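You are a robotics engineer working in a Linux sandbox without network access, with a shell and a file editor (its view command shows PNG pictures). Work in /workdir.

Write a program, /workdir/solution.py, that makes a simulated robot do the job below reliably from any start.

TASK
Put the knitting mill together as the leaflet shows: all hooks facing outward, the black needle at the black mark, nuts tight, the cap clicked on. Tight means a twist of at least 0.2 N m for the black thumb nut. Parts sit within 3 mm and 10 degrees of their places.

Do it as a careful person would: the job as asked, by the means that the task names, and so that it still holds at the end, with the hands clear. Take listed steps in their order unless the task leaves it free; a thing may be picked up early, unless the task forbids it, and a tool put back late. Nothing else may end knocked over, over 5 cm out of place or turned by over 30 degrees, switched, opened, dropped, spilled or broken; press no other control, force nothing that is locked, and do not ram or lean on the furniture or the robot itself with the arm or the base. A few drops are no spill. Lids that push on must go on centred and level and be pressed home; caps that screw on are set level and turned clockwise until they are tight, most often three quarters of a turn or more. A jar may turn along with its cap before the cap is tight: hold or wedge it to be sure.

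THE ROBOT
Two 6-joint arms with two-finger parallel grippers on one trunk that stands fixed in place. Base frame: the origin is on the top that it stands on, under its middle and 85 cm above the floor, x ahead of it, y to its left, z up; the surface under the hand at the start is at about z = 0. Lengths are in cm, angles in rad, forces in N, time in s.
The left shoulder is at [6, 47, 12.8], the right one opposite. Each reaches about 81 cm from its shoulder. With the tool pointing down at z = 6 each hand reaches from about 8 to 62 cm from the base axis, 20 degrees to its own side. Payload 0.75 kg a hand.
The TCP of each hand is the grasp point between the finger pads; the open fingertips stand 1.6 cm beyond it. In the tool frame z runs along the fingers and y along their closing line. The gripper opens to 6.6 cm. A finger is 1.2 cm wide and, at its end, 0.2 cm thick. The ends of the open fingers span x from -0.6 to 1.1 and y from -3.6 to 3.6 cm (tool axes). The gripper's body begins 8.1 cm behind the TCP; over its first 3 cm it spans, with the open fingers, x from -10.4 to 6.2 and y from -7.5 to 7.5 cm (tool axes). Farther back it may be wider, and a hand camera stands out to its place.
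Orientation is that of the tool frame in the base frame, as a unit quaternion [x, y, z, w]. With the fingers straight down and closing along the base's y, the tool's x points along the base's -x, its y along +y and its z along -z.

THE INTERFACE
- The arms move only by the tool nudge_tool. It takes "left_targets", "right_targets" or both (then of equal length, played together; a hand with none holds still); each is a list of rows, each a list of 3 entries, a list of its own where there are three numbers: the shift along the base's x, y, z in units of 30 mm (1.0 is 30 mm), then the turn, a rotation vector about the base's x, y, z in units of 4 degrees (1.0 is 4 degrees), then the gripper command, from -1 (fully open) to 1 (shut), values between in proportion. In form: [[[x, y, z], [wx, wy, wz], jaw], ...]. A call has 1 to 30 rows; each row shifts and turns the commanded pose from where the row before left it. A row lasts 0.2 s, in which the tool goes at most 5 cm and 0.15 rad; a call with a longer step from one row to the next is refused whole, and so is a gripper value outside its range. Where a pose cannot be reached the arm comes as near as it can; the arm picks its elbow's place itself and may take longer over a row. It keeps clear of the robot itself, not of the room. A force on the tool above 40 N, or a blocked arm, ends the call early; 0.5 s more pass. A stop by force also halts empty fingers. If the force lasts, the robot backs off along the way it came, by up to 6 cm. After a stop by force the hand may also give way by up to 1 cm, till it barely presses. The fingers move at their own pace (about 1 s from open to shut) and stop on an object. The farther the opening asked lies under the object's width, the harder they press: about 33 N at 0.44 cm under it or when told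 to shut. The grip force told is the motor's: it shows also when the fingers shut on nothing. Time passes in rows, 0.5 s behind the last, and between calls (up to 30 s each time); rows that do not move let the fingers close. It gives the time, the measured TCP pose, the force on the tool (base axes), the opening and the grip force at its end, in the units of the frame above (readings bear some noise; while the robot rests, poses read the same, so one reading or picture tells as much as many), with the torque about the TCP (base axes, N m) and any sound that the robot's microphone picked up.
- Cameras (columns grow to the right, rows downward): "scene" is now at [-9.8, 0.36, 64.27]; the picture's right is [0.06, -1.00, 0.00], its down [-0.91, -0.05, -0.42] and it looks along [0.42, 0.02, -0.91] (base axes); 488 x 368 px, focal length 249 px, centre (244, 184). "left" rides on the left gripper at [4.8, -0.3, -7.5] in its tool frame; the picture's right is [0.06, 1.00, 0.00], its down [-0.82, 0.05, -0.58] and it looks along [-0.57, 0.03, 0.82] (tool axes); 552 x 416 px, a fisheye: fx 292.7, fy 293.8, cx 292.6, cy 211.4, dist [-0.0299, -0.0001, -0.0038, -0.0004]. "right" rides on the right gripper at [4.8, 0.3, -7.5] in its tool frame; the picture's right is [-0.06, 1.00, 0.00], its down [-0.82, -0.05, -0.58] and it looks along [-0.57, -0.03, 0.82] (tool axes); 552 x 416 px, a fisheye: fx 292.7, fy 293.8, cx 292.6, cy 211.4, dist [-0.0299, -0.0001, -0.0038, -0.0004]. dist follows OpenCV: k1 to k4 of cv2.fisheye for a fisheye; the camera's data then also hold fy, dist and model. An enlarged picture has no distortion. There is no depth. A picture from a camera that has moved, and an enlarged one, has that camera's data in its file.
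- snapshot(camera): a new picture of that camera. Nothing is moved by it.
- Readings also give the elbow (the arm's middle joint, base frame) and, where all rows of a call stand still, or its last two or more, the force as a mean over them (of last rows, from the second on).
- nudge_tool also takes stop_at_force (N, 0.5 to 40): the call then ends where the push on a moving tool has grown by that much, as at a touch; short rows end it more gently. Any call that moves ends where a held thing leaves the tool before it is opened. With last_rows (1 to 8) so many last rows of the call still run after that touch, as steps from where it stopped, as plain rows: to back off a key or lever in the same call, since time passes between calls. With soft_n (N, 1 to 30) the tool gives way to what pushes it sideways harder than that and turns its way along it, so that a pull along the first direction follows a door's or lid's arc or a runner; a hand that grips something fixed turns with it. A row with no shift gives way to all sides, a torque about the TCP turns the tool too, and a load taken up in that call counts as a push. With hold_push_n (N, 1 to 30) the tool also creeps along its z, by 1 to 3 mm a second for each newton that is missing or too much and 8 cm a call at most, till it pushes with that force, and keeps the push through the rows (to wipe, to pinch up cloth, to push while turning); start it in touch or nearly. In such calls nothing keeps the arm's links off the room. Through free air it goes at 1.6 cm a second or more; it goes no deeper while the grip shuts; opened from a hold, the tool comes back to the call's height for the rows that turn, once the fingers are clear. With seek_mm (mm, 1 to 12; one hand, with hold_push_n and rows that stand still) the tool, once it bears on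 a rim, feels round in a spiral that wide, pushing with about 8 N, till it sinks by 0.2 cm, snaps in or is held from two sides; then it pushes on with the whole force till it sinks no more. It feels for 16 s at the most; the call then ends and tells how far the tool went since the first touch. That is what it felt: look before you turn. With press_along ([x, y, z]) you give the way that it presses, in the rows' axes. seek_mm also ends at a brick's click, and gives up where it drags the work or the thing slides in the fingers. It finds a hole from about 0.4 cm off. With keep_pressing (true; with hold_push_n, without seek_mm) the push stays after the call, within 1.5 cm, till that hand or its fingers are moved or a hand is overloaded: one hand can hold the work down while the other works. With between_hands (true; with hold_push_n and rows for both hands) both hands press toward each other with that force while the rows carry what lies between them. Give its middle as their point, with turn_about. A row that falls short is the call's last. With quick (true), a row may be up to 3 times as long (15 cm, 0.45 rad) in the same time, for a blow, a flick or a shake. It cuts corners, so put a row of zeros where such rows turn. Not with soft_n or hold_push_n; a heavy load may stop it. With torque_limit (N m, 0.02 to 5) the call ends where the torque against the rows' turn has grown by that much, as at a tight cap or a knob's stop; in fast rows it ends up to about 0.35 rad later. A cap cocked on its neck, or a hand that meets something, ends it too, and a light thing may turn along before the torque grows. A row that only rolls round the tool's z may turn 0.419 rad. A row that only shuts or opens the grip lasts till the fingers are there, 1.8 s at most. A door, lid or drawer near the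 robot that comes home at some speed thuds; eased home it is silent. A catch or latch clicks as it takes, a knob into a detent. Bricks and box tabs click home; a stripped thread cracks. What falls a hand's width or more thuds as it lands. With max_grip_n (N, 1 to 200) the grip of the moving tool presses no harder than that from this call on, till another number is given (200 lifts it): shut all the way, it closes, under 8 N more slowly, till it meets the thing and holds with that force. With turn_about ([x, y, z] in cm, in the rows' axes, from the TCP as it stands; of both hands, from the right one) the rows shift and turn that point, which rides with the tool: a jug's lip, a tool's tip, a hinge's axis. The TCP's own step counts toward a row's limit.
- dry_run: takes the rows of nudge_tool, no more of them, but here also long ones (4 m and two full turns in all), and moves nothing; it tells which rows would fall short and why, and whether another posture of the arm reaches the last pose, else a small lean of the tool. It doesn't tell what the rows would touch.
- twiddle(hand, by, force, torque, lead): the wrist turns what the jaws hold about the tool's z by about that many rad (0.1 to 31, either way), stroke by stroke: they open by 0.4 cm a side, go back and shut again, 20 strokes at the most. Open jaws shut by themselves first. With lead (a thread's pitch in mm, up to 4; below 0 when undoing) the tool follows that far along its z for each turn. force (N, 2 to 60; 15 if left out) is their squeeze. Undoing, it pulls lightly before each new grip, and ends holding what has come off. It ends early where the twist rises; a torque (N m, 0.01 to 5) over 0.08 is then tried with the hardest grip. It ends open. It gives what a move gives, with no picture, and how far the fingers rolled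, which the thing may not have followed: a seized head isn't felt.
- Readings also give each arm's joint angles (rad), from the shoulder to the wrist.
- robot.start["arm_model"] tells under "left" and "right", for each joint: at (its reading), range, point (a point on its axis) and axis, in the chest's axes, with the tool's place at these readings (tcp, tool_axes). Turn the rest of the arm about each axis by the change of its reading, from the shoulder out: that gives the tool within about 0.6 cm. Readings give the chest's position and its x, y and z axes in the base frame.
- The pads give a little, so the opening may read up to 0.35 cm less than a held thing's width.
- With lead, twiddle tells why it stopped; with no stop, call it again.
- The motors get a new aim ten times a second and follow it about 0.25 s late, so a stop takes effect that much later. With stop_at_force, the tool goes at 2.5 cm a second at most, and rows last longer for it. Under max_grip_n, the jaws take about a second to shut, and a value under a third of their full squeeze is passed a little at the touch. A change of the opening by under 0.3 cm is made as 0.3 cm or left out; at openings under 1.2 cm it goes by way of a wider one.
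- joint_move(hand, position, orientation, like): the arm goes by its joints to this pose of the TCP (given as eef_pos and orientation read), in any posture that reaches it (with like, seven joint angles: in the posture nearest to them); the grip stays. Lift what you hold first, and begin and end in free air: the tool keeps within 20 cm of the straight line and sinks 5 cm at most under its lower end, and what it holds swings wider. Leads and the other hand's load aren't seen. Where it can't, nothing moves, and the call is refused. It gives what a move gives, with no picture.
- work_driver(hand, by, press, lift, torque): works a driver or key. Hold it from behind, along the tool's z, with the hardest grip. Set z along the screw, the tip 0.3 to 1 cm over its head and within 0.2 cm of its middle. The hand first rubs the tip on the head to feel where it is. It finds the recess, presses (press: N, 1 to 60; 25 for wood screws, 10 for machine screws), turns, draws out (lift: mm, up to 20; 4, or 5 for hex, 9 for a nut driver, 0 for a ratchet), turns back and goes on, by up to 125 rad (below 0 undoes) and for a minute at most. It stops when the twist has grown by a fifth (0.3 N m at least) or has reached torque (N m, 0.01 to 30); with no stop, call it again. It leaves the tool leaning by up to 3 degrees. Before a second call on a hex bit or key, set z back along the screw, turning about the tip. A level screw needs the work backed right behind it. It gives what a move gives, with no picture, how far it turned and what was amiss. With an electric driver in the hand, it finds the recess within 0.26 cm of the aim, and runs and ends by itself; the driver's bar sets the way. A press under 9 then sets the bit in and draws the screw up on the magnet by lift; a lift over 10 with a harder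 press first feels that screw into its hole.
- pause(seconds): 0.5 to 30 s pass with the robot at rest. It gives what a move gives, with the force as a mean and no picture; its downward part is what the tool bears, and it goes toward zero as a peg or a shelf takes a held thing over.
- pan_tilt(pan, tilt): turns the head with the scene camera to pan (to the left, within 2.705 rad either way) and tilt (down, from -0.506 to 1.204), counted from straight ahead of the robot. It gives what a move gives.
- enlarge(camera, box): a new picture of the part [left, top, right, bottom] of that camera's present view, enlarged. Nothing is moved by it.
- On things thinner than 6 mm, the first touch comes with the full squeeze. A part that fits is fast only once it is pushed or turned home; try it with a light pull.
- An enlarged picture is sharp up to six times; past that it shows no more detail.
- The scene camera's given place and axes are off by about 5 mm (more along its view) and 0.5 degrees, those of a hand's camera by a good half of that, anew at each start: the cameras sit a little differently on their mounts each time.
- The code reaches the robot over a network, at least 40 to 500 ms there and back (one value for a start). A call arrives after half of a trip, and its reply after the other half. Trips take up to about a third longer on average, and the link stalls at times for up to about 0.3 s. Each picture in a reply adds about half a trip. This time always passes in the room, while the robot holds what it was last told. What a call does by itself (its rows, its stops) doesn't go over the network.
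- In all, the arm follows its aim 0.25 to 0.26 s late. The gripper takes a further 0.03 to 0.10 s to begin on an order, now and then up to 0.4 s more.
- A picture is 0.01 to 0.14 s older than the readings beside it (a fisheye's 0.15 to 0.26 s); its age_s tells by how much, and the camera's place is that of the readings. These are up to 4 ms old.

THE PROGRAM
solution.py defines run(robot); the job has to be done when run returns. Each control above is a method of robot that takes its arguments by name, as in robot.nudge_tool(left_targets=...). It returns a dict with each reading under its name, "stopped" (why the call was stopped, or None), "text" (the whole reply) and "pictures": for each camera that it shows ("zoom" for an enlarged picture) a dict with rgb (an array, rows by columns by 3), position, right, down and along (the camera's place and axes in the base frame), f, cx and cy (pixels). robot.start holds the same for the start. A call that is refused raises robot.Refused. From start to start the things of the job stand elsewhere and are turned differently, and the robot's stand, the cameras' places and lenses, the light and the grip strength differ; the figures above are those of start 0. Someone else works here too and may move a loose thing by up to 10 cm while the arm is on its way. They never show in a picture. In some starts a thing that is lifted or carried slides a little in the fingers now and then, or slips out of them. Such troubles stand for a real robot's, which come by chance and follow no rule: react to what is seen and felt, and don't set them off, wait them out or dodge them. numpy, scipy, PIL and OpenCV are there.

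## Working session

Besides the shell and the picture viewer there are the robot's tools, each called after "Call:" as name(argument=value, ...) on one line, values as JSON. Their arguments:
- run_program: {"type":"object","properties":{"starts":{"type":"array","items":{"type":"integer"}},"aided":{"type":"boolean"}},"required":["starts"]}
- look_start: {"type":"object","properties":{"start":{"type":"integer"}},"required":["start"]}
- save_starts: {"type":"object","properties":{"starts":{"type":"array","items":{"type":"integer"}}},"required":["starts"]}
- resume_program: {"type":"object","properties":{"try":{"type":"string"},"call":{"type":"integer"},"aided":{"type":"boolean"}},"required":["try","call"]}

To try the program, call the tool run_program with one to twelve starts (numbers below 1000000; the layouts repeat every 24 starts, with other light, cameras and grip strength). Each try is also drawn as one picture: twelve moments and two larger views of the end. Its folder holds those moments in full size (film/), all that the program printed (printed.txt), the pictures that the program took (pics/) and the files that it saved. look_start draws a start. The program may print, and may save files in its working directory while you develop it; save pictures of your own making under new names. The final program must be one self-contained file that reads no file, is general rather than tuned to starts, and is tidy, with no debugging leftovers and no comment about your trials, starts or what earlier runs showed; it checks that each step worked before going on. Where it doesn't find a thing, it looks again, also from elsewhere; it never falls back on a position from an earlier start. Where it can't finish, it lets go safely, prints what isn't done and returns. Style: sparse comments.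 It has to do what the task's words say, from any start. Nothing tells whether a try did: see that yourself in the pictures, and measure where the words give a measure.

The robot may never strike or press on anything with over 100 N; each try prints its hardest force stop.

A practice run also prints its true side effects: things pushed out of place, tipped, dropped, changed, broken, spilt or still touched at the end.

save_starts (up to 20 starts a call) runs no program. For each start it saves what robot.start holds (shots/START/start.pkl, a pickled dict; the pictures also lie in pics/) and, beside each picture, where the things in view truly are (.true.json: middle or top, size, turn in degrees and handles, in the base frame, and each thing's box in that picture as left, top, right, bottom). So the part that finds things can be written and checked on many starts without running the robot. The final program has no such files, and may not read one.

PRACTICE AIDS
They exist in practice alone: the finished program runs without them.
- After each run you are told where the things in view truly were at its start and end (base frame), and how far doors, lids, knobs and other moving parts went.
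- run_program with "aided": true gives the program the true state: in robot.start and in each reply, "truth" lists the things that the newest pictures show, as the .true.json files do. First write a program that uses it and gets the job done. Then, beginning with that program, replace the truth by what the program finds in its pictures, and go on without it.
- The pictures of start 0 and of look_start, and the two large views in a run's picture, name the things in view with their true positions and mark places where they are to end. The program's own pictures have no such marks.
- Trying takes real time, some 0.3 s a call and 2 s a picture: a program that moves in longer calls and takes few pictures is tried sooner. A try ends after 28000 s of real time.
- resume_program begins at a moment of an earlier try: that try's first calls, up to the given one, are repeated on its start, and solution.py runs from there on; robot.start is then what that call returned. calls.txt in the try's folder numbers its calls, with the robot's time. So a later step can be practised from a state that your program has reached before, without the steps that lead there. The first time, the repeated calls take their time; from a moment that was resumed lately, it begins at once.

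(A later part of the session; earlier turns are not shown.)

```bash
cd /workdir && cat src/g_plan.py src/h_work.py; cat tools/dev.py
```

```text
# ---------------------------------------------------------------- planning

HOVER = 3.5


class Plan:
    """Which arm takes a piece by which grasp, where it lies and where it goes."""

    def __init__(self, cost, arm, piece, grasp, start, seat, turn):
        self.cost, self.arm, self.piece, self.grasp = cost, arm, piece, grasp
        self.start, self.seat, self.turn = start, seat, turn


def room(tool, opening, points):
    """The least gap between the hand and the points."""
    solids = fingers(round(opening, 1)) + PALM
    lowest = min(put(tool, s.corners)[:, 2].min() for s in solids)
    local = put(inv(tool), points[points[:, 2] > lowest])
    gaps = [2.0]
    for solid in solids:
        near = local[((local > solid.corners.min(0) - 1) & (local < solid.corners.max(0) + 1)).all(1)]
        gaps += [-solid.depth(near).max()] if len(near) else []
    return min(gaps)


def stance_cost(bench, arm, tool, opening, rise, points):
    """What speaks against the hand being at a pose and rising from it; infinite if it cannot."""
    if tool[2, 2] > -0.3:
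        return np.inf
    tips = put(tool, np.concatenate([s.corners for s in fingers(round(opening, 1))]))
    palm = put(tool, np.concatenate([s.corners for s in PALM]))
    sunk = (bench.ground(tips) - tips[:, 2]).max()
    if sunk > 0.35 or (palm[:, 2] - bench.ground(palm)).min() < 1.2:
        return np.inf
    gap_left = room(tool, opening, points)
    q = arm.angles(tool) if gap_left > -0.15 else None
    high = None if q is None else arm.angles(raised(tool, rise))
    if high is None or abs(q[4]) < 0.3:
        return np.inf
    margin = min((np.minimum(a - arm.limits[:, 0], arm.limits[:, 1] - a)).min() for a in (q, high))
    return (12 * max(0, 0.55 - gap_left) ** 2 + 8 * max(0, sunk) + 3 * max(0, 0.15 - margin) + 0.15 * abs(q[5])
            + 0.4 * abs(q[3]) + 0.04 * max(0, norm(tool[:2, 3] - arm.points[0, :2]) - 42))


def plans(bench, piece, start, seats):
    """All ways to carry a piece from a pose to one of the seats, the best first."""
    part, points, found = piece.part, bench.obstacles(piece), []
    own = np.concatenate([s.edges[:, 0] for s in part.shape])
    near = {seat: points[np.linalg.norm(points - put(T, part.middle), axis=1) < 24]
            for seat, T in [(None, start)] + [(seat, bench.mill @ seat.T) for seat in seats]}
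    for grasp, arm in itertools.product(part.grasps, bench.arms):
        if abs((start @ grasp.T)[2, 1]) > 0.35 or room(grasp.T, grasp.width + 0.3, own) < -0.05:
            continue
        picks = sorted(((stance_cost(bench, arm, start @ turn @ grasp.T, grasp.opening, HOVER, near[None]), start @ turn)
                        for turn in part.turns), key=lambda pick: pick[0])
        if picks[0][0] == np.inf:
            continue
        places = [(seat.cost + stance_cost(bench, arm, bench.mill @ seat.T @ turn @ grasp.T, grasp.width + 0.7,
                                           seat.entry + 2, near[seat]), seat, turn)
                  for seat in seats for turn in part.turns]
        more, seat, turn = min(places, key=lambda place: place[0])
        found += [Plan(grasp.cost + cost + more, arm, piece, grasp, T, seat, turn)
                  for cost, T in picks[:3] if cost + more < np.inf]
    return sorted(found, key=lambda plan: plan.cost)


def stands(bench, piece):
    """Where a long part can be stood up for a new grip."""
    if piece.part is GREEN and piece.holder is not MILL:
        return [Seat(GREEN, SEATS[-1].T @ spin(a * DEG), SEATS[-1].entry, cost=2) for a in (90, 180, 270)]
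    if piece.part not in (BLUE, BLACK) or piece.holder is RACK:
        return []
    holes = [T @ pose([0, y, 0]) for shape, T in bench.holders if shape is RACK for y in RACK_HOLES]
    return [Seat(piece.part, inv(bench.mill) @ T @ spin(a), 2.0, cost=2) for T in holes for a in (0, np.pi)
            if all(norm(other.T[:3, 3] - T[:3, 3]) > 1 for other in bench.pieces)]


def free_spots(bench, piece, seat):
    """Places on the board where a piece can be laid so that a second grip gets it to its seat."""
    points = bench.obstacles(piece)
    points = points[points[:, 2] > BOARD + 0.1, :2]
    rest = max(piece.part.rests, key=lambda rest: rest[2, :3] @ piece.T[2, :3])
    rest = moved(rest, -put(rest, piece.part.middle) * [1, 1, 0])
    spots = []
    for side in (1, -1):
        grid = [np.array([x, side * y, 0]) for x in range(18, 30, 2) for y in range(18, 30, 2)]
        at = max(grid, key=lambda p: np.linalg.norm(points - p[:2], axis=1).min())
        for yaw in range(0, piece.part.period or 1, 45):
            T = pose(at, rot(Z * yaw * DEG)) @ rest
            onward = plans(bench, piece, T, [seat] + stands(bench, piece))
            spots += [Seat(piece.part, inv(bench.mill) @ T, 0.0, 0.1, cost=3 + plan.cost) for plan in onward[:1]]
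    return spots
# ---------------------------------------------------------------- the work

TWIST = 0.32  # N m, beyond the joint's own friction
NUDGES = [(0, 0), (0, 0), *(0.13 * radial(a * DEG)[:2] for a in (0, 180, 90, 270))]


class Fitter(Bench):

    def __init__(self, robot):
        super().__init__(robot)
        self.done, self.plan, self.held = [], None, None

    def choose(self, seat):
        """The plan for a seat: straight there if possible, else by way of a stand or a free spot."""
        def loose():
            return sorted((p for p in self.pieces if p.part is seat.part and p.seat is None), key=lambda p: p.middle[1])

        if not loose() and not self.search(seat.part):
            raise Trouble(f"no {seat.part.name} is to be seen")
        found = []
        for places, limit in ((lambda p: [seat], 2), (lambda p: stands(self, p), 6),
                              (lambda p: free_spots(self, p, seat), np.inf)):
            for piece in loose():
                seats = places(piece)
                found = sorted(found + (plans(self, piece, piece.T, seats) if seats else []), key=lambda plan: plan.cost)
                while found and found[0].cost < limit:
                    plan = found.pop(0)
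                    tool = plan.start @ plan.grasp.T
                    if tool[0, 3] > 16 or not plan.arm.meets_robot(*self.route(plan.arm, plan.arm.true(), tool)):
                        return plan
                    say("  meets robot")  #D
        raise Trouble(f"no grip is found for the {seat.part.name}")

    def close_look(self, arm, part, T):
        middle = put(T, part.middle)
        zoom = 165 / part.radius / arm.lens_scale(middle)
        view = arm.look(middle if zoom > 1.3 else None, min(max(zoom, 3 * (part in (BLUE, BLACK))), 4))
        keep(view, part.name, arm, T0=T)  #D
        return view

    def inspect(self, arm, piece, T):
        """Where the hand's camera shows a piece that should lie at T."""
        part, others = piece.part, self.things(piece)
        view = self.close_look(arm, part, T)
        if piece.holder is not None:
            prior = spread([0.12, 0.12, 0.05], [0.7, 0.7, 2], pivot=6 * Z)
            fit = best_fit([view], part, [T, T @ spin(np.pi)], prior, others)
        else:
            fit = self.set_down([view], part, best_fit([view], part, [T], self.resting(part, T, 0.5), others).T, others)
        say("  inspect %.2f %.2f" % (fit.score, fit.share), wrel(T, fit.T))  #D
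        if fit.score < 0.45:
            raise Trouble(f"the {part.name} is not where it was")
        return fit.T

    def take(self, plan):
        """Grips and lifts the piece; tells whether it lay as planned."""
        arm, piece, grasp = plan.arm, plan.piece, plan.grasp
        arm.jaw = grasp.opening
        self.travel(arm, raised(plan.start @ grasp.T, HOVER))
        piece.T = self.inspect(arm, piece, plan.start)
        off = gap(plan.start, piece.T)
        if norm(off[:2]) > 0.8 or norm(off[3:]) > 20 * DEG:
            return False
        tool = piece.T @ grasp.T
        arm.sink(raised(tool, 0.6), 0.9, 0.12, tries=3)
        arm.go(tool, speed=0.5, free=False, still=2)
        say("  at grasp", wrel(tool, arm.true()))  #D
        if arm.true()[2, 3] > tool[2, 3] + 0.35:
            raise Trouble(f"the fingers did not get round the {piece.part.name}")
        width = arm.grip(0, 200)
        say("  width", width, wrel(tool, arm.true()))  #D
        if not grasp.width - 0.4 < width < grasp.width + 0.3:
            raise Trouble(f"the {piece.part.name} was missed")
        centre = pose(grasp.centre)
        nominal = inv(grasp.T) @ centre
        self.held = moved(nominal, gap(nominal, inv(arm.true()) @ piece.T @ centre) * [1, 0, 1, 0, 1, 0]) @ inv(centre)
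        piece.holder, self.plan = arm, plan
        arm.go(raised(tool, 2.6), speed=0.6, free=False)
        self.still_held()
        return True

    def still_held(self):
        if self.plan.arm.width < self.plan.grasp.width - 0.45:
            raise Trouble(f"the {self.plan.piece.part.name} slipped from the fingers")

    def aim(self, plan):
        """Looks at the mill and at what the hand holds; gives the pose that the piece is to get."""
        arm, piece, part = plan.arm, plan.piece, plan.piece.part
        self.still_held()
        wide = arm.look()
        keep(wide, "wide", arm)  #D
        close = self.close_look(arm, part, arm.true() @ self.held)
        piece.T = arm.true() @ self.held
        mill = self.see_mill(arm, wide, close)
        if mill is None and plan.seat in SEATS:
            raise Trouble("the mill is not where it was")
        T = arm.true() @ self.held
        prior = spread([0.12, 0.05, 0.12], [2, 3, 2], arm.true(), T[:3, :3] @ plan.grasp.centre)
        fit = best_fit([close], part, [T], prior, self.things(piece))
        say("  in hand %.2f %.2f" % (fit.score, fit.share), rel(T, fit.T), "width", arm.width)  #D
        piece.T, self.held = fit.T, inv(arm.true()) @ fit.T
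        return (mill if plan.seat.T[2, 3] > BOARD + 1 and mill is not None else self.mill) @ plan.seat.T @ plan.turn

    def lower(self, arm, held, end, heights):
        """Goes down by stages until something bears the load; gives its height over the end."""
        for height in heights:
            arm.go(raised(end, height) @ inv(held), speed=0.5, free=False, still=2)
            above = (arm.true() @ held)[2, 3] - end[2, 3]
            say("   lower %.2f" % height, wrel(end, arm.true() @ held), arm.reply[arm.side + "_wrist_force"], sounds(arm))  #D
            if above - height > 0.45:
                break
        return above

    def insert(self, plan):
        arm, seat, part = plan.arm, plan.seat, plan.piece.part
        self.travel(arm, raised(self.mill @ seat.T @ plan.turn, seat.entry + 1.3) @ inv(self.held),
                    put(self.held, part.corners), plan.piece)
        end = self.aim(plan)
        arm.sink(raised(end, seat.entry + 0.6) @ inv(self.held), 0.3, 0.1, put(self.held, seat.points), 2)
        heights = [*np.arange(seat.entry - 0.25, seat.release, -0.9), seat.release, seat.release - 0.3]
        for nudge in NUDGES:
            end = moved(self.aim(plan), nudge)
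            arm.sink(raised(end, seat.entry + 0.2) @ inv(self.held), 0.2, 0.06, put(self.held, seat.points))
            above = self.lower(arm, self.held, end, heights)
            if part is THUMB_NUT:
                arm.roll(1.5, 0.2)
                above = (arm.true() @ self.held)[2, 3] - end[2, 3]
                say("   started %.2f" % above)  #D
            if above < max(seat.release + 0.25, seat.entry - 0.35 if part is RED else 0):
                return end
            if part is THUMB_NUT:
                arm.roll(-1.7, 0.2)
            arm.go(raised(end, seat.entry + 0.8) @ inv(self.held), speed=0.6, free=False, still=2)
        raise Trouble(f"the {part.name} does not go in")

    def let_go(self, arm, width):
        tool = arm.true()
        arm.ease()
        arm.grip(min(OPEN, width + 0.75))
        arm.go(tool @ pose(-HOVER * Z), speed=1.0, free=False, still=2)

    def press(self, arm, tool, depth):
        """Pushes down toward a pose and on by stages, up to depth beyond it; tells whether something clicked."""
        for beyond in np.arange(0, depth + 0.01, 0.3):
            ran = arm.go(raised(tool, -beyond), speed=0.3, free=False, still=2)
            say("   press %.1f" % beyond, wrel(tool, arm.true()), arm.reply[arm.side + "_wrist_force"], sounds(arm))  #D
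            if "click" in arm.reply["text"] or not ran:
                break
        return "click" in arm.reply["text"]

    def carry(self, plan):
        arm, piece, seat = plan.arm, plan.piece, plan.seat
        end = self.insert(plan)
        clicked = piece.part is RED and self.press(arm, end @ inv(self.held), 1.5)
        piece.T, self.plan = end, None
        piece.holder = MILL if seat.T[2, 3] > BOARD + 1 else RACK if seat.entry else None
        piece.seat = seat if seat in SEATS else None
        self.let_go(arm, plan.grasp.width)
        return clicked

    def check(self, arm, piece):
        """How the piece sits: its pose over its seat."""
        seat = piece.seat
        end = min((self.mill @ seat.T @ turn for turn in piece.part.turns), key=lambda T: norm(gap(T, piece.T)))
        view = self.close_look(arm, piece.part, end)
        starts = [raised(end, z) @ spin(a * DEG) for z in np.arange(0, seat.entry + 0.3, 0.5)
                  for a in ((-10, 0, 10) if piece.part is THUMB_NUT else (0,))]
        turn = 15 if piece.part is THUMB_NUT else 3
        fit = best_fit([view], piece.part, starts, spread([0.06, 0.06, 1], [2, 2, turn]), self.things(piece))
        say("  check %.2f %.2f" % (fit.score, fit.share), wrel(end, fit.T))  #D
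        if fit.score < 0.4:
            self.pieces.remove(piece)
            raise Trouble(f"the {piece.part.name} is not on its seat")
        piece.T = fit.T
        return gap(end, fit.T)

    def tighten(self, arm, piece):
        """Runs a nut down its stud stroke by stroke, until the twist rises."""
        def rewind():
            arm.grip(4.1)
            arm.roll(-2.8 - arm.q[5] * arm.spin)

        def upright(p):
            return hand_pose(p, heading(-arm.true()[:3, 0]) / DEG)

        arm.jaw = 4.1
        self.travel(arm, upright(put(self.mill @ piece.seat.T, 4 * Z)), but=piece) if arm in self.parked else None
        for _ in range(9):
            rewind()
            wide = arm.look()
            keep(wide, "wide", arm)  #D
            mill = self.see_mill(arm, wide, learn=False)
            if mill is None or norm(gap(mill, self.mill)[:3]) > 0.6:
                raise Trouble("the mill has shifted")
            left = self.check(arm, piece)[2] - mill[2, 3]
            tool = upright(put(mill @ piece.seat.T, (2.1 + max(0, left - 0.2)) * Z))
            arm.sink(tool, 0.4, 0.07, tries=3)
            arm.ease()
            strokes = int(np.clip((left - 0.12) / 0.09, 0, 4))
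            for stroke in range(max(strokes, 1)):
                if stroke:
                    rewind()
                if arm.grip(0, 20 if strokes else 200) < 2.3:
                    raise Trouble("the nut was missed")
                self.st(arm, "grip", tool)  #D
                ran = arm.roll(2.85 - arm.q[5] * arm.spin, 0.4 if strokes else 0.1, torque_limit=0.2)
                self.st(arm, "roll", tool)  #D
                if not ran:
                    arm.grip(0, 200)
                    for k in range(25):  #D
                        arm.roll(0.015)  #D
                        self.st(arm, "fine", tool)  #D
                        if abs(arm.reply[arm.side + "_torque"][2]) > 0.45: break  #D
                    self.let_go(arm, 3.3)
                    self.see_mill(arm, arm.look(), learn=False)
                    self.check(arm, piece)
                    return
                if norm(gap(tool, arm.true())[:3]) > 0.25:
                    break
        raise Trouble("the nut does not get tight")

    def st(self, arm, tag, tool):  #D
        say("    ", tag, "t", arm.reply["t"], "q6 %.3f lag %.3f" % (arm.q[5], arm.aim[5] - arm.q[5]), wrel(tool, arm.true())[:3], arm.reply[arm.side + "_wrist_force"], arm.reply[arm.side + "_torque"], arm.width, sounds(arm))  #D

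    def work_on(self, seat):
        """One go at a seat; tells whether its part is now home."""
        piece = next((p for p in self.pieces if p.seat is seat), None)
        arm = self.arms[int(seat.T[1, 3] < 0)]
        if piece is None:
            plan = self.choose(seat)
            arm, piece = plan.arm, plan.piece
            say("==", SEATS.index(seat), seat.part.name, arm.side, "cost %.2f" % plan.cost, "t", self.robot.t, "call", self.robot.n, "staged" * (plan.seat is not seat), "yaw/lean", [(round(heading(-T[:3, 0]) / DEG), round(180 - tilt(T) / DEG)) for T in (plan.start @ plan.grasp.T, self.mill @ plan.seat.T @ plan.turn @ plan.grasp.T)])  #D
            if not self.take(plan):
                return False
            self.carry(plan)
            if plan.seat is not seat:
                return False
        if seat.part is THUMB_NUT:
            self.tighten(arm, piece)
            self.track_mill()
            return True
        self.check(arm, piece)
        return True

    def put_back(self):
        """Sets down what a hand still holds where it was taken, and opens the hands."""
        plan, self.plan = self.plan, None
        if plan is not None and plan.arm.width > plan.grasp.width - 0.45:
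            arm, tool = plan.arm, plan.start @ plan.grasp.T
            self.travel(arm, raised(tool, HOVER), put(self.held, plan.piece.part.corners), plan.piece)
            arm.sink(raised(tool, 2.3), 0.5, 0.06)
            self.lower(arm, np.eye(4), tool, (1.7, 1.0, 0.4, 0))
        for arm in self.arms:
            if arm not in self.parked:
                self.let_go(arm, arm.width)

    def assemble(self):
        self.find_mill()
        self.survey()
        for arm in self.arms:
            self.calibrate(arm)
        for seat in SEATS:
            for _ in range(4):
                try:
                    if self.work_on(seat):
                        self.done.append(seat)
                        break
                except Trouble as trouble:
                    say("!!", trouble, "t", self.robot.t, "call", self.robot.n, [sounds(a) for a in self.arms])  #D
                    self.put_back()
                    self.track_mill()
                    self.survey()
import pickle,sys,glob,json
from scipy.optimize import least_squares
LAGLOG=[]
def say(*a): print(*a)
def keep(v,*a,**k): return v
def rel(A,Bt):
    D=inv(A)@Bt;return (np.r_[D[:3,3],rotvec(D[:3,:3])]*np.r_[[10]*3,[57.3]*3]).round(1)
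def wrel(A,Bt): return (gap(A,Bt)*np.r_[[10]*3,[57.3]*3]).round(1)
for f in sorted(glob.glob('/workdir/src/*.py')): exec(open(f).read())
np.set_printoptions(precision=3, suppress=True, linewidth=200)
def oldviews(path):
    L=pickle.load(open(path,'rb'));out=[];last=None
    for n,k,r in L:
        if 'left_eef_pos' in r: last=r
        if n in('snapshot','enlarge'):
            c=View(list(r['pictures'].values())[0]);c.name=k['camera'];c.r=last;c.zoom=n=='enlarge';c.hands=[];out.append(c)
    return L,out
def overlay(view,things,scale=3,box=None,fit=None):
    im=cv2.resize((view.rgb*255).clip(0,255).astype(np.uint8),None,fx=scale,fy=scale,interpolation=cv2.INTER_CUBIC)
    for i,(s,T) in enumerate(things):
        _,uv,*_=contour(view,s,T,view.hands+things[:i]+things[i+1:])
        for u in (uv+.5)*scale-.5: cv2.circle(im,tuple(np.round(u*16).astype(int)),10,(0,0,255),-1,cv2.LINE_AA,4)
    if box is not None: im=im[int(box[1]*scale):int(box[3]*scale),int(box[0]*scale):int(box[2]*scale)]
    return im
def sheet(ims,cols,out='/workdir/tmp/m.png'):
    h=max(i.shape[0] for i in ims);w=max(i.shape[1] for i in ims)
    M=np.zeros((h*((len(ims)+cols-1)//cols),w*cols,3),np.uint8)
    for k,i in enumerate(ims): M[k//cols*h:k//cols*h+i.shape[0],k%cols*w:k%cols*w+i.shape[1]]=i
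    cv2.imwrite(out,M[...,::-1])
def ortho(view,z,xr,yr,res=40):
    xx,yy=np.meshgrid(np.arange(xr[1],xr[0],-1/res),np.arange(yr[1],yr[0],-1/res),indexing='ij')
    im=(view.sample(view.project(np.stack([xx,yy,0*xx+z],-1)))*255).astype(np.uint8)
    for x in range(int(np.ceil(xr[0])),int(xr[1])+1):
        for y in range(int(np.ceil(yr[0])),int(yr[1])+1):
            cv2.circle(im,(int((yr[1]-y)*res),int((xr[1]-x)*res)),1,(0,0,255),-1)
    return im
def allsolids(shape): return [x for s in shape for x in [s]+list(s.holes)]
def refine(build,par,obs,fixed=(),rounds=3,reach=3,sig=0.3,quiet=False):
    """obs: list of dict(views,T,prior,others); build(par)->shape"""
    names=[k for k in par if k not in fixed];par=dict(par);par0=dict(par)
    for it in range(rounds):
        shape=build(par);S=allsolids(shape);C=np.concatenate([s.corners for s in S])
        dC=np.array([(np.concatenate([s.corners for s in allsolids(build({**par,k:par[k]+1e-3}))])-C)/1e-3 for k in names])
        PP=[];DD=[];o0=0
        for s in S:
            n=len(s.corners)
            for P,run in s.edges[:,:2]:
                v=s.corners-P;t=v@unit(run);on=np.linalg.norm(v-t[:,None]*unit(run),axis=1)<1e-4
                i=np.where(on&(t<0),t,-1e9).argmax();j=np.where(on&(t>0),t,1e9).argmin();w=-t[i]/(t[j]-t[i])
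                PP.append(P);DD.append((1-w)*dC[:,o0+i]+w*dC[:,o0+j])
            o0+=n
        from scipy.spatial import cKDTree
        tree=cKDTree(PP);DD=np.array(DD);n=len(names)+1
        H=np.diag([sig**-2]*(n-1)+[1.]);g=np.r_[[(par0[k]-par[k])/sig**2 for k in names],0];e2=0;ws=0
        for o in obs:
            o.setdefault('T0',o['T'])
            f=Fit(o['views'],shape,o['T0'],o['prior'],o.get('others',()),reaches=(reach+2,reach,reach),start=o['T']);o['T']=f.T;o['fit']=f
            if not hasattr(f,'found'): continue
            J=[];M=[];W=[]
            for view,local,target,normal,w,con in f.found:
                P=put(f.T,local);uv=view.project(P)
                G=1e3*np.stack([((view.project(P+1e-3*e)-uv)*normal).sum(1) for e in np.eye(3)],1)
                D=DD[tree.query(local)[1]]@f.T[:3,:3].T
                J.append(np.c_[np.einsum('nkj,nj->nk',D,G),con,G,np.cross(P-f.T[:3,3],G)]);m=((target-uv)*normal).sum(1)
                M.append(m);W.append(w/(1+(m/(reach/2.5))**2)**2)
            J=np.concatenate(J);M=np.concatenate(M);W=np.concatenate(W)
            A=J.T@(J*W[:,None]);b=J.T@(M*W);A[n:,n:]+=o['prior'];b[n:]+=o['prior']@gap(f.T,o['T0'])
            K=A[:n,n:]@np.linalg.inv(A[n:,n:]);H+=A[:n,:n]-K@A[n:,:n];g+=b[:n]-K@b[n:];e2+=W@M**2;ws+=W.sum()
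        d=np.linalg.solve(H,g)
        for k,x in zip(names,d): par[k]+=x
        if not quiet: print('round',it,'rms %.3f'%np.sqrt(e2/ws),'bias px %.2f'%d[-1],'step %.3f'%abs(d[:-1]).max())
    sd=np.sqrt(np.diag(np.linalg.inv(H)))
    print(', '.join('%s=%.3f(%.0f)'%(k,par[k],1000*s) for k,s in zip(names,sd)))
    return par
def load(run):
    if 'start' in run: run=run.split('/')[0]+'/.'
    S,extra=pickle.load(open(glob.glob(f'/workdir/runs/{run}'+('' if 'start' in run else '*')+'/views.pkl')[0],'rb'));out=[]
    for d in S:
        v=View.__new__(View);v.__dict__.update(d);v.rgb=d['rgb'].astype(np.float32)/255;out.append(v)
        if 'tool' in d and 'width' in d: v.hands=[(fingers(round(v.width,2)),v.tool)]
    return out,extra
def raw(v,scale=1,text=None):
    im=cv2.resize((v.rgb*255).astype(np.uint8),None,fx=scale,fy=scale,interpolation=cv2.INTER_CUBIC)
    if text is not None: cv2.putText(im,str(text),(4,16),0,.55,(255,0,0),2)
    return im
class Par(dict): __getattr__=dict.__getitem__
def wire(view,things,scale=1,box=None,hidden=False,col=(0,0,255)):
    im=cv2.resize((view.rgb*255).clip(0,255).astype(np.uint8),None,fx=scale,fy=scale,interpolation=cv2.INTER_CUBIC)
    eye=view.T[:3,3]
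    for shape,T in things:
        for s in shape:
            e=put(inv(T),eye);fr=(s.edges[:,2:]*(e-s.edges[:,0])[:,None]).sum(-1)>0
            sharp=(s.edges[:,2]*s.edges[:,3]).sum(1)<.8
            P=put(T,np.concatenate([s.edges[(fr[:,0]!=fr[:,1])|(sharp&fr.any(1))][:,0],s.rims[:,0]]))
            d,_=cast(things,eye,unit(P-eye));ok=(d>np.linalg.norm(P-eye,axis=1)-.1)|hidden
            uv=view.project(P[ok]);uv=uv[view.shows(uv,0)]
            for u in (uv+.5)*scale-.5: cv2.circle(im,tuple(np.round(u*16).astype(int)),12,col,-1,cv2.LINE_AA,4)
    if box is not None: im=im[int(box[1]*scale):int(box[3]*scale),int(box[0]*scale):int(box[2]*scale)]
    return im
def triang(pairs):
    A=np.zeros((3,3));b=np.zeros(3)
    for v,uv in pairs:
        d=v.rays(np.array(uv,float));M=np.eye(3)-np.outer(d,d);A+=M;b+=M@v.T[:3,3]
    P=np.linalg.solve(A,b)
    return P,[round(norm(v.project(P)-uv),1) for v,uv in pairs]
def crop(v,P,half,size=360,text=None,things=None):
    u=v.project(np.array(P,float));r=half*v.f[0]/norm(v.T[:3,3]-P);s=size/(2*r)
    im=wire(v,things or [],s)
    M=np.array([[1,0,-(u[0]+.5-r)*s],[0,1,-(u[1]+.5-r)*s]]);im=cv2.warpAffine(im,M.round(),(size,size))
    if text is not None: cv2.putText(im,str(text),(4,16),0,.55,(255,0,0),2)
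    return im
def uncrop(v,P,half,size,xy):
    u=v.project(np.array(P,float));r=half*v.f[0]/norm(v.T[:3,3]-P);s=size/(2*r)
    o=np.round(-(u+.5-r)*s);return (np.array(xy)-o+.5)/s-.5
def sens(build,par,names):
    from scipy.spatial import cKDTree
    shape=build(par);S=allsolids(shape);C=np.concatenate([s.corners for s in S])
    dC=np.array([(np.concatenate([s.corners for s in allsolids(build({**par,k:par[k]+1e-3}))])-C)/1e-3 for k in names])
    PP=[];DD=[];o0=0
    for s in S:
        for P,run in s.edges[:,:2]:
            v=s.corners-P;t=v@unit(run);on=np.linalg.norm(v-t[:,None]*unit(run),axis=1)<1e-4
            i=np.where(on&(t<0),t,-1e9).argmax();j=np.where(on&(t>0),t,1e9).argmin();w=-t[i]/(t[j]-t[i])
            PP.append(P);DD.append((1-w)*dC[:,o0+i]+w*dC[:,o0+j])
        o0+=len(s.corners)
    return shape,cKDTree(PP),np.array(DD)
def refine_fixed(build,par,views,sig={},rounds=(12,8,5,3,2),others=lambda v:[]):
    """build(par,view)->shape in the views' frame"""
    names=[k for k in par if sig.get(k,.3)>0];par=dict(par);par0=dict(par);sg=np.array([sig.get(k,.3) for k in names])
    for reach in rounds:
        J=[];M=[];W=[]
        for v in views:
            shape,tree,DD=sens(lambda p:build(Par(p),v),par,names)
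            P,uv,normal,own,beyond=contour(v,shape,np.eye(4),others(v))
            if not len(uv): continue
            m,w,con=find_edges(v,uv,normal,own,beyond,reach)
            G=1e3*np.stack([((v.project(P+1e-3*e)-uv)*normal).sum(1) for e in np.eye(3)],1)
            J.append(np.c_[np.einsum('nkj,nj->nk',DD[tree.query(P)[1]],G),con*(v.dist is None),con*(v.dist is not None)]);M.append(m);W.append(w)
        J,M,W=map(np.concatenate,(J,M,W));d=np.zeros(J.shape[1])
        for sc in (reach,reach/2,reach/3):
            w=W/(1+((M-J@d)/sc)**2)**2
            H=J.T@(J*w[:,None])+np.diag(np.r_[sg**-2,4,4]);d=np.linalg.solve(H,J.T@(M*w)+np.r_[[par0[k]-par[k] for k in names]/sg**2,0,0])
        for k,x in zip(names,d): par[k]+=x
        print('reach',reach,'share %.2f'%(w.sum()/len(w)),'rms %.2f'%np.sqrt(w@(M-J@d)**2/w.sum()),'bloom',d[-2:])
    print(', '.join('%s=%.3f(%.0f)'%(k,par[k],1000*s) for k,s in zip(names,np.sqrt(np.diag(np.linalg.inv(H))))))
    return par
```

```bash
cd /workdir && ls runs/020_start6/ && wc runs/020_start*/log.txt && grep -v "^   \[" runs/020_start6/log.txt | cut -c1-210 | sed -n 1,175p
```

```text
calls.txt
film
film.png
lag.pkl
log.txt
pics
printed.txt
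solution.py
views.pkl
  1510  11396  63790 runs/020_start0/log.txt
  1502  11567  64573 runs/020_start10/log.txt
  2035  15401  86860 runs/020_start12/log.txt
  1386  12486  67869 runs/020_start2/log.txt
  2670  20307 115201 runs/020_start4/log.txt
   970   8964  48233 runs/020_start6/log.txt
 10073  80121 446526 total
  rack 0.33 [12.45 23.05] uuauuu
  rack 0.51 [ 12.44 -23.4 ] uuuuuu
  spot yellow gear ring 0.85 [26.43 36.48  1.4 ]
  spot teal clamp ring 0.95 [ 26.04 -24.29   1.41]
  spot white crank wheel 0.76 [12.13 -2.92  3.83]
  spot red cap 0.92 [  9.57 -11.67   1.52]
  spot orange row counter 0.78 [ 3.73 28.91  1.23]
  spot green yarn guide 0.96 [36.58 23.64  1.22]
  spot black thumb nut 0.82 [12.26  9.04  1.73]
  spot black thumb nut 0.76 [12.2   3.84  1.87]
yellow gear ring [256.5 368.9   0.8  -5.2  -0.8   0. ]
teal clamp ring [ 248.7 -241.8    9.1   -0.8    0.2  129.9]
white crank wheel [108.9 -27.9   8.8   0.5  -0.4 -89.7]
red cap [  84.4 -115.5    7.7   -0.6   -2.8   -0. ]
orange row counter [ 26.3 291.   -0.1  -0.4  -0.8  80.8]
green yarn guide [397.6 243.8   5.5 -50.5 -79.   88.8]
black thumb nut [111.8  91.9   9.   -0.1   0.1   0.9]
black thumb nut [111.7  39.8   9.1  -0.1   0.1  30.2]
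   mill 0.63 n 450 [-10.9   5.5  -1.1   1.   -0.7  -2.6]
   mill 0.56 n 416 [ 1.   0.8 -1.3  0.5  0.4  0.1]
   mill 0.59 n 423 [-0.6  0.9  0.4  0.1 -0.4  0.1]
   mill 0.47 n 387 [-0.3 -0.1  0.2 -0.2 -0.1 -0.1]
   mill 0.47 n 340 [-0.3  0.6 -0.4  0.   0.3  0.2]
   mill 0.61 n 226 [-0.8 -1.   3.9 -0.1  0.1  0. ]
   mill 0.61 n 274 [-0.3  0.   0.4 -0.2  0.1 -0.1]
   mill 0.54 n 372 [  4.2 -10.3  -4.4  -2.8  -3.1   1.2]
   mill 0.48 n 357 [0.3 1.  0.2 0.3 0.2 0. ]
   mill 0.57 n 396 [-0.4 -0.7  0.4 -0.1  0.1 -0. ]
   mill 0.48 n 387 [-0.1  0.2 -0.4 -0.   0.1  0. ]
   mill 0.45 n 329 [-0.2  0.2  0.  -0.2 -0.  -0.1]
   mill 0.58 n 194 [ 0.5  0.2  4.1  0.2 -0.1  0.1]
   mill 0.53 n 207 [ 0.1  0.3  0.9 -0.  -0.1  0.2]
== 0 yellow gear ring left cost 1.78 t 128.7 call 52  yaw/lean [(-30, 5), (-130, 0)]
  inspect 0.84 0.59 [-2.1 -1.4  5.  -0.   0.7  0. ]
    sink 0.9 [[0.5, 0.0, 9.1]] [-0.  -0.  -0.1]
    sink 0.0 [[0.8, -0.5, 0.2]] [-0.1 -0.1  0. ]
  at grasp [ 0.   0.2 -0.6  0.1 -0.  -0.2]
  width 0.9 [-0.2  0.4 -0.7  0.1  0.1  0.2]
   mill 0.50 n 446 [-0.4  0.2  0.2 -0.1  0.1 -0.1]
  in hand 0.76 0.44 [ 0.5  4.6  0.5  0.2 -0.7 -3.5] width 0.9
    sink 0.3 [[-0.3, -0.7, 2.2]] [ 0.2 -0.2 -0.2]
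    sink 0.0 [[0.1, 0.2, 1.3]] [ 0.1  0.  -0.1]
   mill 0.60 n 480 [-0.2 -0.4  0.1 -0.3  0.1 -0.1]
  in hand 0.76 0.47 [ 0.  -0.  -0.   0.1 -0.1 -0.3] width 0.9
    sink 0.2 [[1.1, 0.8, 0.9]] [-0.1  0.  -0.3]
    sink 0.0 [[0.5, -0.3, -1.3]] [ 0.1  0.  -0.1]
   lower 4.60 [ 0.2  0.  44.2 -0.1  0.  -0. ] [2.1, -6.0, 4.1] []
   lower 4.25 [ 0.3 -0.4 41.4 -0.1  0.1  0.2] [0.3, -1.5, 4.4] []
   lower 3.95 [ 0.5 -0.1 38.7  0.1 -0.1  0.1] [1.4, -2.6, 4.4] []
  check 0.72 0.44 [ 0.2 -0.4  4.3  2.8  0.4  0.9]
== 1 teal clamp ring right cost 0.63 t 167.9 call 75  yaw/lean [(130, 1), (120, 0)]
  inspect 0.82 0.59 [-2.1  1.3 -0.4  0.2  0.8  0.2]
    sink 0.9 [[-0.0, -0.0, 8.5]] [ 0.1 -0.1 -0.1]
    sink 0.0 [[0.5, 0.6, 1.0]] [ 0.2 -0.1 -0.1]
  at grasp [ 0.6  1.2  0.1  0.2 -0.  -0. ]
  width 2.59 [ 0.3  0.9 -0.3  0.2 -0.  -0. ]
   mill 0.64 n 436 [ 0.8 -1.6  0.6 -0.  -0.1  0.6]
  in hand 0.69 0.48 [-0.7 -0.2 -0.7 -0.2  0.6  0.3] width 2.59
    sink 0.3 [[1.0, 0.3, 0.3], [1.3, 0.5, 0.2]] [-0.1 -0.1 -0.2]
    sink 0.0 [[0.9, 0.1, 0.2], [1.3, 0.3, 0.1]] [-0.1 -0.  -0.2]
    sink 0.0 [[1.7, 0.4, -2.0], [1.1, 0.1, -1.5]] [0.1 0.2 0.3]
   mill 0.67 n 481 [ 0.7 -1.5  0.3 -0.  -0.   0.5]
  in hand 0.66 0.47 [-0.1 -0.1 -0.3  0.  -0.1  0.1] width 2.59
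    sink 0.2 [[0.8, 0.9, 3.3], [0.4, 0.7, 2.7]] [ 0.1 -0.2  0.2]
    sink 0.0 [[0.6, 0.0, -1.0], [0.9, 0.2, -1.2]] [ 0.1 -0.1 -0.1]
    sink 0.0 [[-0.2, -1.2, -2.2], [0.2, -0.9, -1.8]] [-0.2  0.2 -0.2]
    sink 0.0 [[0.2, 0.7, -1.8], [-0.4, 0.3, -2.0]] [-0.  -0.1  0.3]
    sink 0.0 [[-0.8, -0.2, -1.4], [-0.3, 0.1, -1.6]] [ 0.  -0.1 -0.2]
    sink 0.0 [[0.5, -0.1, -3.4], [0.4, -0.1, -3.0]] [-0.   0.2  0. ]
   lower 2.95 [ 0.2  1.3 31.   0.2  0.   0. ] [-1.0, 1.5, 3.5] []
   lower 2.05 [ 0.4  0.8 23.   0.3 -0.2  0.2] [2.1, 3.0, 4.5] []
   lower 1.15 [ 0.5  1.1 14.4  0.4 -0.2  0.1] [1.4, 2.1, 4.7] []
   lower 0.25 [ 0.7  1.8  8.2  0.4 -0.3  0.1] [1.8, 6.1, 16.5] []
   mill 0.67 n 477 [ 0.5 -1.2  0.4 -0.  -0.   0.5]
  in hand 0.68 0.48 [-0.1  0.   0.4  0.   0.2 -0. ] width 2.59
    sink 0.2 [[0.1, -0.0, 1.8], [0.3, 0.1, 2.1]] [ 0.1  0.1 -0.1]
    sink 0.0 [[-0.9, 0.4, 0.0], [-0.6, 0.6, -0.4]] [ 0.2 -0.2 -0.1]
    sink 0.0 [[0.1, 0.5, -0.2], [-0.2, 0.3, -0.1]] [-0.   0.1  0.1]
   lower 2.95 [ 0.3  0.9 30.6  0.  -0.  -0.2] [0.7, 2.0, 4.2] []
   lower 2.05 [ 0.2  0.7 21.6 -0.   0.  -0.2] [1.2, 1.2, 4.7] []
   lower 1.15 [ 0.1  0.9 13.4  0.1 -0.  -0.1] [-0.2, 1.9, 4.9] []
   lower 0.25 [ 0.4  1.6  5.5  0.3 -0.  -0. ] [0.0, 2.0, 6.2] []
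   lower 0.00 [ 0.1  0.6  1.7  0.1  0.1 -0.1] [-0.6, 2.2, 4.6] []
   lower -0.30 [ 0.2  0.6 -1.7  0.2 -0.1 -0.1] [1.7, 3.4, 6.1] []
  check 0.70 0.33 [-0.  -0.2 -1.1 -0.3  0.4  0.4]
== 2 black thumb nut right cost 0.61 t 246.8 call 118  yaw/lean [(75, 0), (45, 0)]
  inspect 0.63 0.32 [-0.7  0.9  1.1 -1.4 -1.8 -0.8]
    sink 0.9 [[1.2, 0.1, 8.5]] [ 0.2  0.  -0.1]
    sink 0.0 [[-0.4, 1.4, -0.3]] [-0.2 -0.1 -0. ]
    sink 0.0 [[0.1, 0.2, -1.4]] [0.  0.2 0. ]
  at grasp [ 0.   0.5  2.7 -0.1 -0.1 -0. ]
  width 2.56 [ 0.2  0.4  2.  -0.  -0.1 -0.1]
   mill 0.59 n 183 [-0.1 -1.3 -0.7 -0.5 -0.   0.3]
  in hand 0.81 0.61 [-0.4  0.1  1.9  1.9  0.9  0.3] width 2.56
    sink 0.3 [[0.3, 0.7, 4.2]] [-0.2 -0.3 -0.2]
    sink 0.0 [[-0.3, -0.7, -0.8]] [-0.   0.1 -0.2]
   mill 0.70 n 162 [-0.1 -1.1 -0.  -0.2  0.1  0.4]
  in hand 0.78 0.53 [ 0.   0.   0.1 -0.1 -0.1  0.1] width 2.56
    sink 0.2 [[-0.4, -0.2, 0.3]] [ 0.2  0.1 -0.1]
    sink 0.0 [[0.1, -0.4, -0.4]] [0.1 0.  0. ]
   lower 0.95 [ 0.7  0.7  9.7  0.2 -0.  -0. ] [0.3, 2.8, 4.4] []
   lower 0.80 [ 0.3  0.7  8.1  0.2  0.1 -0. ] [2.7, 4.1, 9.7] []
   lower 0.50 [ 0.2  0.7  7.9  0.2  0.1 -0. ] [3.1, 6.3, 16.3] []
   started 0.74
   mill 0.48 n 214 [ 1.  -0.6 -0.7  0.1 -0.4  0.4]
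  check 0.45 0.36 [ 1.  -0.2  8.   0.3 -0.5  3.8]
    sink 0.4 [[1.6, -0.4, 5.4]] [0.2 0.1 0.3]
    sink 0.0 [[0.6, -0.8, 0.5]] [ 0.1 -0.2  0.2]
    sink 0.0 [[0.4, -0.1, -1.5]] [0.1 0.1 0. ]
     grip t 306.5 q6 -2.824 lag -0.006 [-0.1  0.9 -2. ] [-1.6, -2.1, 0.5] [0.28, -0.21, 0.02] 2.59 []
     roll t 310.5 q6 2.829 lag 0.015 [-1.1  0.4 -2.4] [0.3, 1.6, 0.8] [-0.3, 0.12, -0.01] 2.59 []
   mill 0.53 n 160 [ 0.3 -0.6 -0.3  0.1 -0.3  0.1]
  check 0.59 0.35 [-0.  -0.7  7.   0.  -0.8 11.3]
    sink 0.4 [[-0.3, 1.6, -0.8]] [ 0.   0.2 -0.1]
    sink 0.0 [[-0.6, 1.2, -0.6]] [ 0.   0.1 -0.1]
    sink 0.0 [[-0.6, 0.7, -0.8]] [-0.   0.   0.2]
    sink 0.0 [[-0.6, 0.0, -2.1]] [-0.   0.1  0.2]
     grip t 326.9 q6 -2.789 lag -0.002 [-1.1 -0.1 -2. ] [-5.5, -9.4, -1.4] [0.27, -0.22, 0.04] 2.56 []
     roll t 330.8 q6 2.829 lag 0.019 [-1.8 -1.1 -2.7] [-4.2, -5.5, -0.5] [-0.11, -0.17, 0.09] 2.56 []
   mill 0.53 n 163 [-0.4 -1.3 -0.1  0.1 -0.2 -0.3]
  check 0.59 0.34 [ -1.   -1.4   6.8   0.5  -1.2 -10.7]
    sink 0.4 [[0.5, 0.0, -3.0]] [-0.2 -0.   0. ]
    sink 0.0 [[0.3, -0.2, -2.9]] [-0.2 -0.   0.1]
    sink 0.0 [[0.1, -0.5, -2.9]] [-0.2 -0.1  0.1]
    sink 0.0 [[0.2, 0.1, -1.5]] [ 0.1 -0.   0. ]
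     grip t 347.4 q6 -2.798 lag -0.003 [-0.4  0.7 -0.9] [4.2, 8.4, 4.7] [-0.28, 0.29, -0.07] 2.59 []
     roll t 351.4 q6 2.840 lag 0.007 [-0.6  0.4 -1.3] [1.0, 1.4, -0.1] [-0.16, 0.16, -0.01] 2.56 []
     grip t 358.4 q6 -2.803 lag 0.001 [-0.2  0.7 -0.7] [-3.1, -3.9, 0.5] [0.26, -0.19, 0.02] 2.59 []
     roll t 362.3 q6 2.840 lag 0.012 [-1.2  0.5 -1.3] [3.4, 7.0, 2.4] [-0.25, 0.1, 0.03] 2.59 []
     grip t 369.4 q6 -2.798 lag -0.005 [ 0.1  1.1 -1.3] [0.4, 2.8, -0.3] [0.13, -0.15, 0.03] 2.59 []
     roll t 373.3 q6 2.834 lag 0.011 [-2.4  0.7 -1.7] [-3.2, -2.6, 0.8] [0.03, 0.02, 0.06] 2.59 []
   mill 0.52 n 160 [-1.6 -2.4 -0.6  0.1 -0.2 -1. ]
  check 0.57 0.30 [-3.  -3.   4.  -0.3 -0.8 11.1]
    sink 0.4 [[-0.5, -1.3, -2.5]] [-0.1 -0.3 -0. ]
    sink 0.0 [[-0.1, -0.2, -1.8]] [-0.1 -0.1 -0.1]
     grip t 386.8 q6 -2.782 lag -0.005 [-0.1  0.8 -1.1] [-1.2, -1.9, 0.2] [0.28, 0.01, 0.04] 2.56 []
     roll t 390.7 q6 2.831 lag 0.014 [-1.5  0.2 -1.8] [-3.1, -5.2, -0.2] [0.02, -0.01, 0.04] 2.56 []
     grip t 397.7 q6 -2.798 lag -0.002 [-0.4  0.9 -0.9] [4.6, 8.8, 4.4] [-0.32, 0.28, -0.08] 2.56 []
     roll t 400.5 q6 0.094 lag 0.000 [-3.5 -3.3 -1.1] [-4.2, -7.3, 0.8] [0.17, -0.17, -0.15] 2.53 ['stopped in row 9 (right hand): the torque grew by the amount asked; the commanded pose is now the measured one
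     fine t 403.3 q6 0.090 lag 0.020 [-3.3 -3.2 -1. ] [-2.3, -0.6, 2.7] [-0.26, 0.26, -0.02] 2.5 []
     fine t 404.4 q6 0.092 lag 0.032 [-3.4 -3.1 -1.1] [-1.7, -2.9, 1.1] [-0.04, 0.1, 0.19] 2.5 []
     fine t 405.5 q6 0.103 lag 0.037 [-3.4 -3.2 -1.1] [-2.3, -4.5, 1.8] [0.22, 0.1, 0.28] 2.5 []
     fine t 406.6 q6 0.126 lag 0.029 [-3.6 -3.3 -1.1] [-2.9, -5.4, 1.5] [0.21, -0.12, 0.24] 2.5 []
     fine t 407.8 q6 0.138 lag 0.031 [-3.6 -3.3 -1. ] [-4.0, -6.3, 0.5] [0.25, -0.11, 0.25] 2.46 []
     fine t 408.9 q6 0.150 lag 0.035 [-3.8 -3.3 -1.1] [-4.6, -7.3, 0.9] [0.17, -0.15, 0.24] 2.46 []
     fine t 410.1 q6 0.169 lag 0.030 [-3.9 -3.4 -1. ] [-6.3, -7.1, 1.2] [0.22, -0.16, 0.29] 2.46 []
     fine t 411.2 q6 0.183 lag 0.032 [-3.9 -3.5 -1. ] [-5.5, -9.4, -0.2] [0.29, -0.01, 0.22] 2.46 []
     fine t 412.3 q6 0.194 lag 0.035 [-4.  -3.4 -1. ] [-6.6, -12.3, 0.4] [0.23, -0.07, 0.23] 2.46 []
     fine t 413.5 q6 0.213 lag 0.032 [-4.2 -3.4 -1. ] [-0.4, -1.6, 5.3] [-0.24, 0.11, 0.21] 2.46 []
     fine t 414.6 q6 0.225 lag 0.034 [-4.3 -3.4 -1.1] [-0.9, -0.5, 5.3] [-0.08, 0.0, 0.31] 2.43 []
     fine t 415.7 q6 0.241 lag 0.034 [-4.4 -3.4 -0.9] [-1.2, -0.9, 5.8] [0.0, -0.01, 0.36] 2.43 []
     fine t 416.8 q6 0.255 lag 0.035 [-4.5 -3.3 -0.9] [-2.3, -3.6, 4.6] [-0.1, -0.04, 0.37] 2.43 []
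     fine t 418.0 q6 0.279 lag 0.025 [-4.7 -3.3 -0.9] [-4.3, -8.1, 2.1] [0.29, 0.06, 0.26] 2.46 []
     fine t 419.2 q6 0.286 lag 0.033 [-4.6 -3.3 -0.9] [0.3, 0.8, 6.8] [-0.18, 0.12, 0.37] 2.46 []
     fine t 420.4 q6 0.312 lag 0.022 [-5.1 -3.3 -1.1] [0.5, 2.3, 8.6] [-0.36, 0.19, 0.17] 2.43 []
     fine t 421.5 q6 0.323 lag 0.026 [-5.1 -3.2 -1. ] [-4.6, -5.7, 3.1] [0.19, -0.07, 0.27] 2.4 []
     fine t 422.6 q6 0.334 lag 0.031 [-5.1 -3.3 -1.1] [-4.6, -7.4, 2.6] [0.16, -0.08, 0.3] 2.4 []
     fine t 423.7 q6 0.347 lag 0.033 [-5.3 -3.2 -1.1] [-2.2, -1.1, 4.2] [-0.07, 0.06, 0.27] 2.4 []
     fine t 424.8 q6 0.384 lag 0.010 [-5.9 -3.1 -1. ] [-2.1, -3.8, 7.2] [0.36, 0.12, 0.06] 2.37 []
     fine t 425.9 q6 0.396 lag 0.013 [-5.9 -3.1 -1. ] [-5.7, -7.7, 2.4] [0.2, -0.14, 0.1] 2.34 []
     fine t 427.1 q6 0.408 lag 0.016 [-6.1 -3.  -1. ] [-6.3, -8.9, -0.1] [0.14, -0.19, 0.16] 2.34 []
     fine t 428.2 q6 0.419 lag 0.020 [-6.1 -3.  -0.9] [-8.8, -9.4, 0.9] [0.2, -0.14, 0.16] 2.3 []
     fine t 429.8 q6 0.440 lag 0.015 [-6.5 -3.  -0.9] [-5.3, -5.6, 4.0] [-0.17, 0.2, 0.07] 2.3 []
     fine t 430.9 q6 0.452 lag 0.018 [-6.6 -3.  -0.9] [-9.4, -11.8, 0.8] [0.13, -0.2, 0.19] 2.27 []
   mill 0.58 n 193 [-0.3 -1.5  0.3 -0.1 -0.7 -0.8]
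  check 0.63 0.38 [-2.  -0.7  0.6  4.   1.  20.9]
  track 0.57 [-0.4 -2.  -0.   0.   0.  -0.7]
== 3 black thumb nut left cost 0.04 t 441.5 call 230  yaw/lean [(-74, 0), (-76, 0)]
  inspect 0.79 0.50 [-0.6  0.4  1.5  0.7  0.3 -0.8]
    sink 0.9 [[-0.4, -0.3, 9.4]] [ 0.1 -0.1  0. ]
    sink 0.0 [[-0.0, -0.0, 0.2]] [ 0.1 -0.   0.1]
  at grasp [ 0.1  0.1 -0.4 -0.   0.1 -0.1]
  width 2.53 [ 0.6  0.6 -1.9  0.2 -0.3  0. ]
   mill 0.38 n 142 [ 0.9 -1.8 -1.2 -0.2 -0.4  0.8]
  in hand 0.66 0.40 [-0.7  0.6  0.  -0.1 -0.1 -0.1] width 2.53
```

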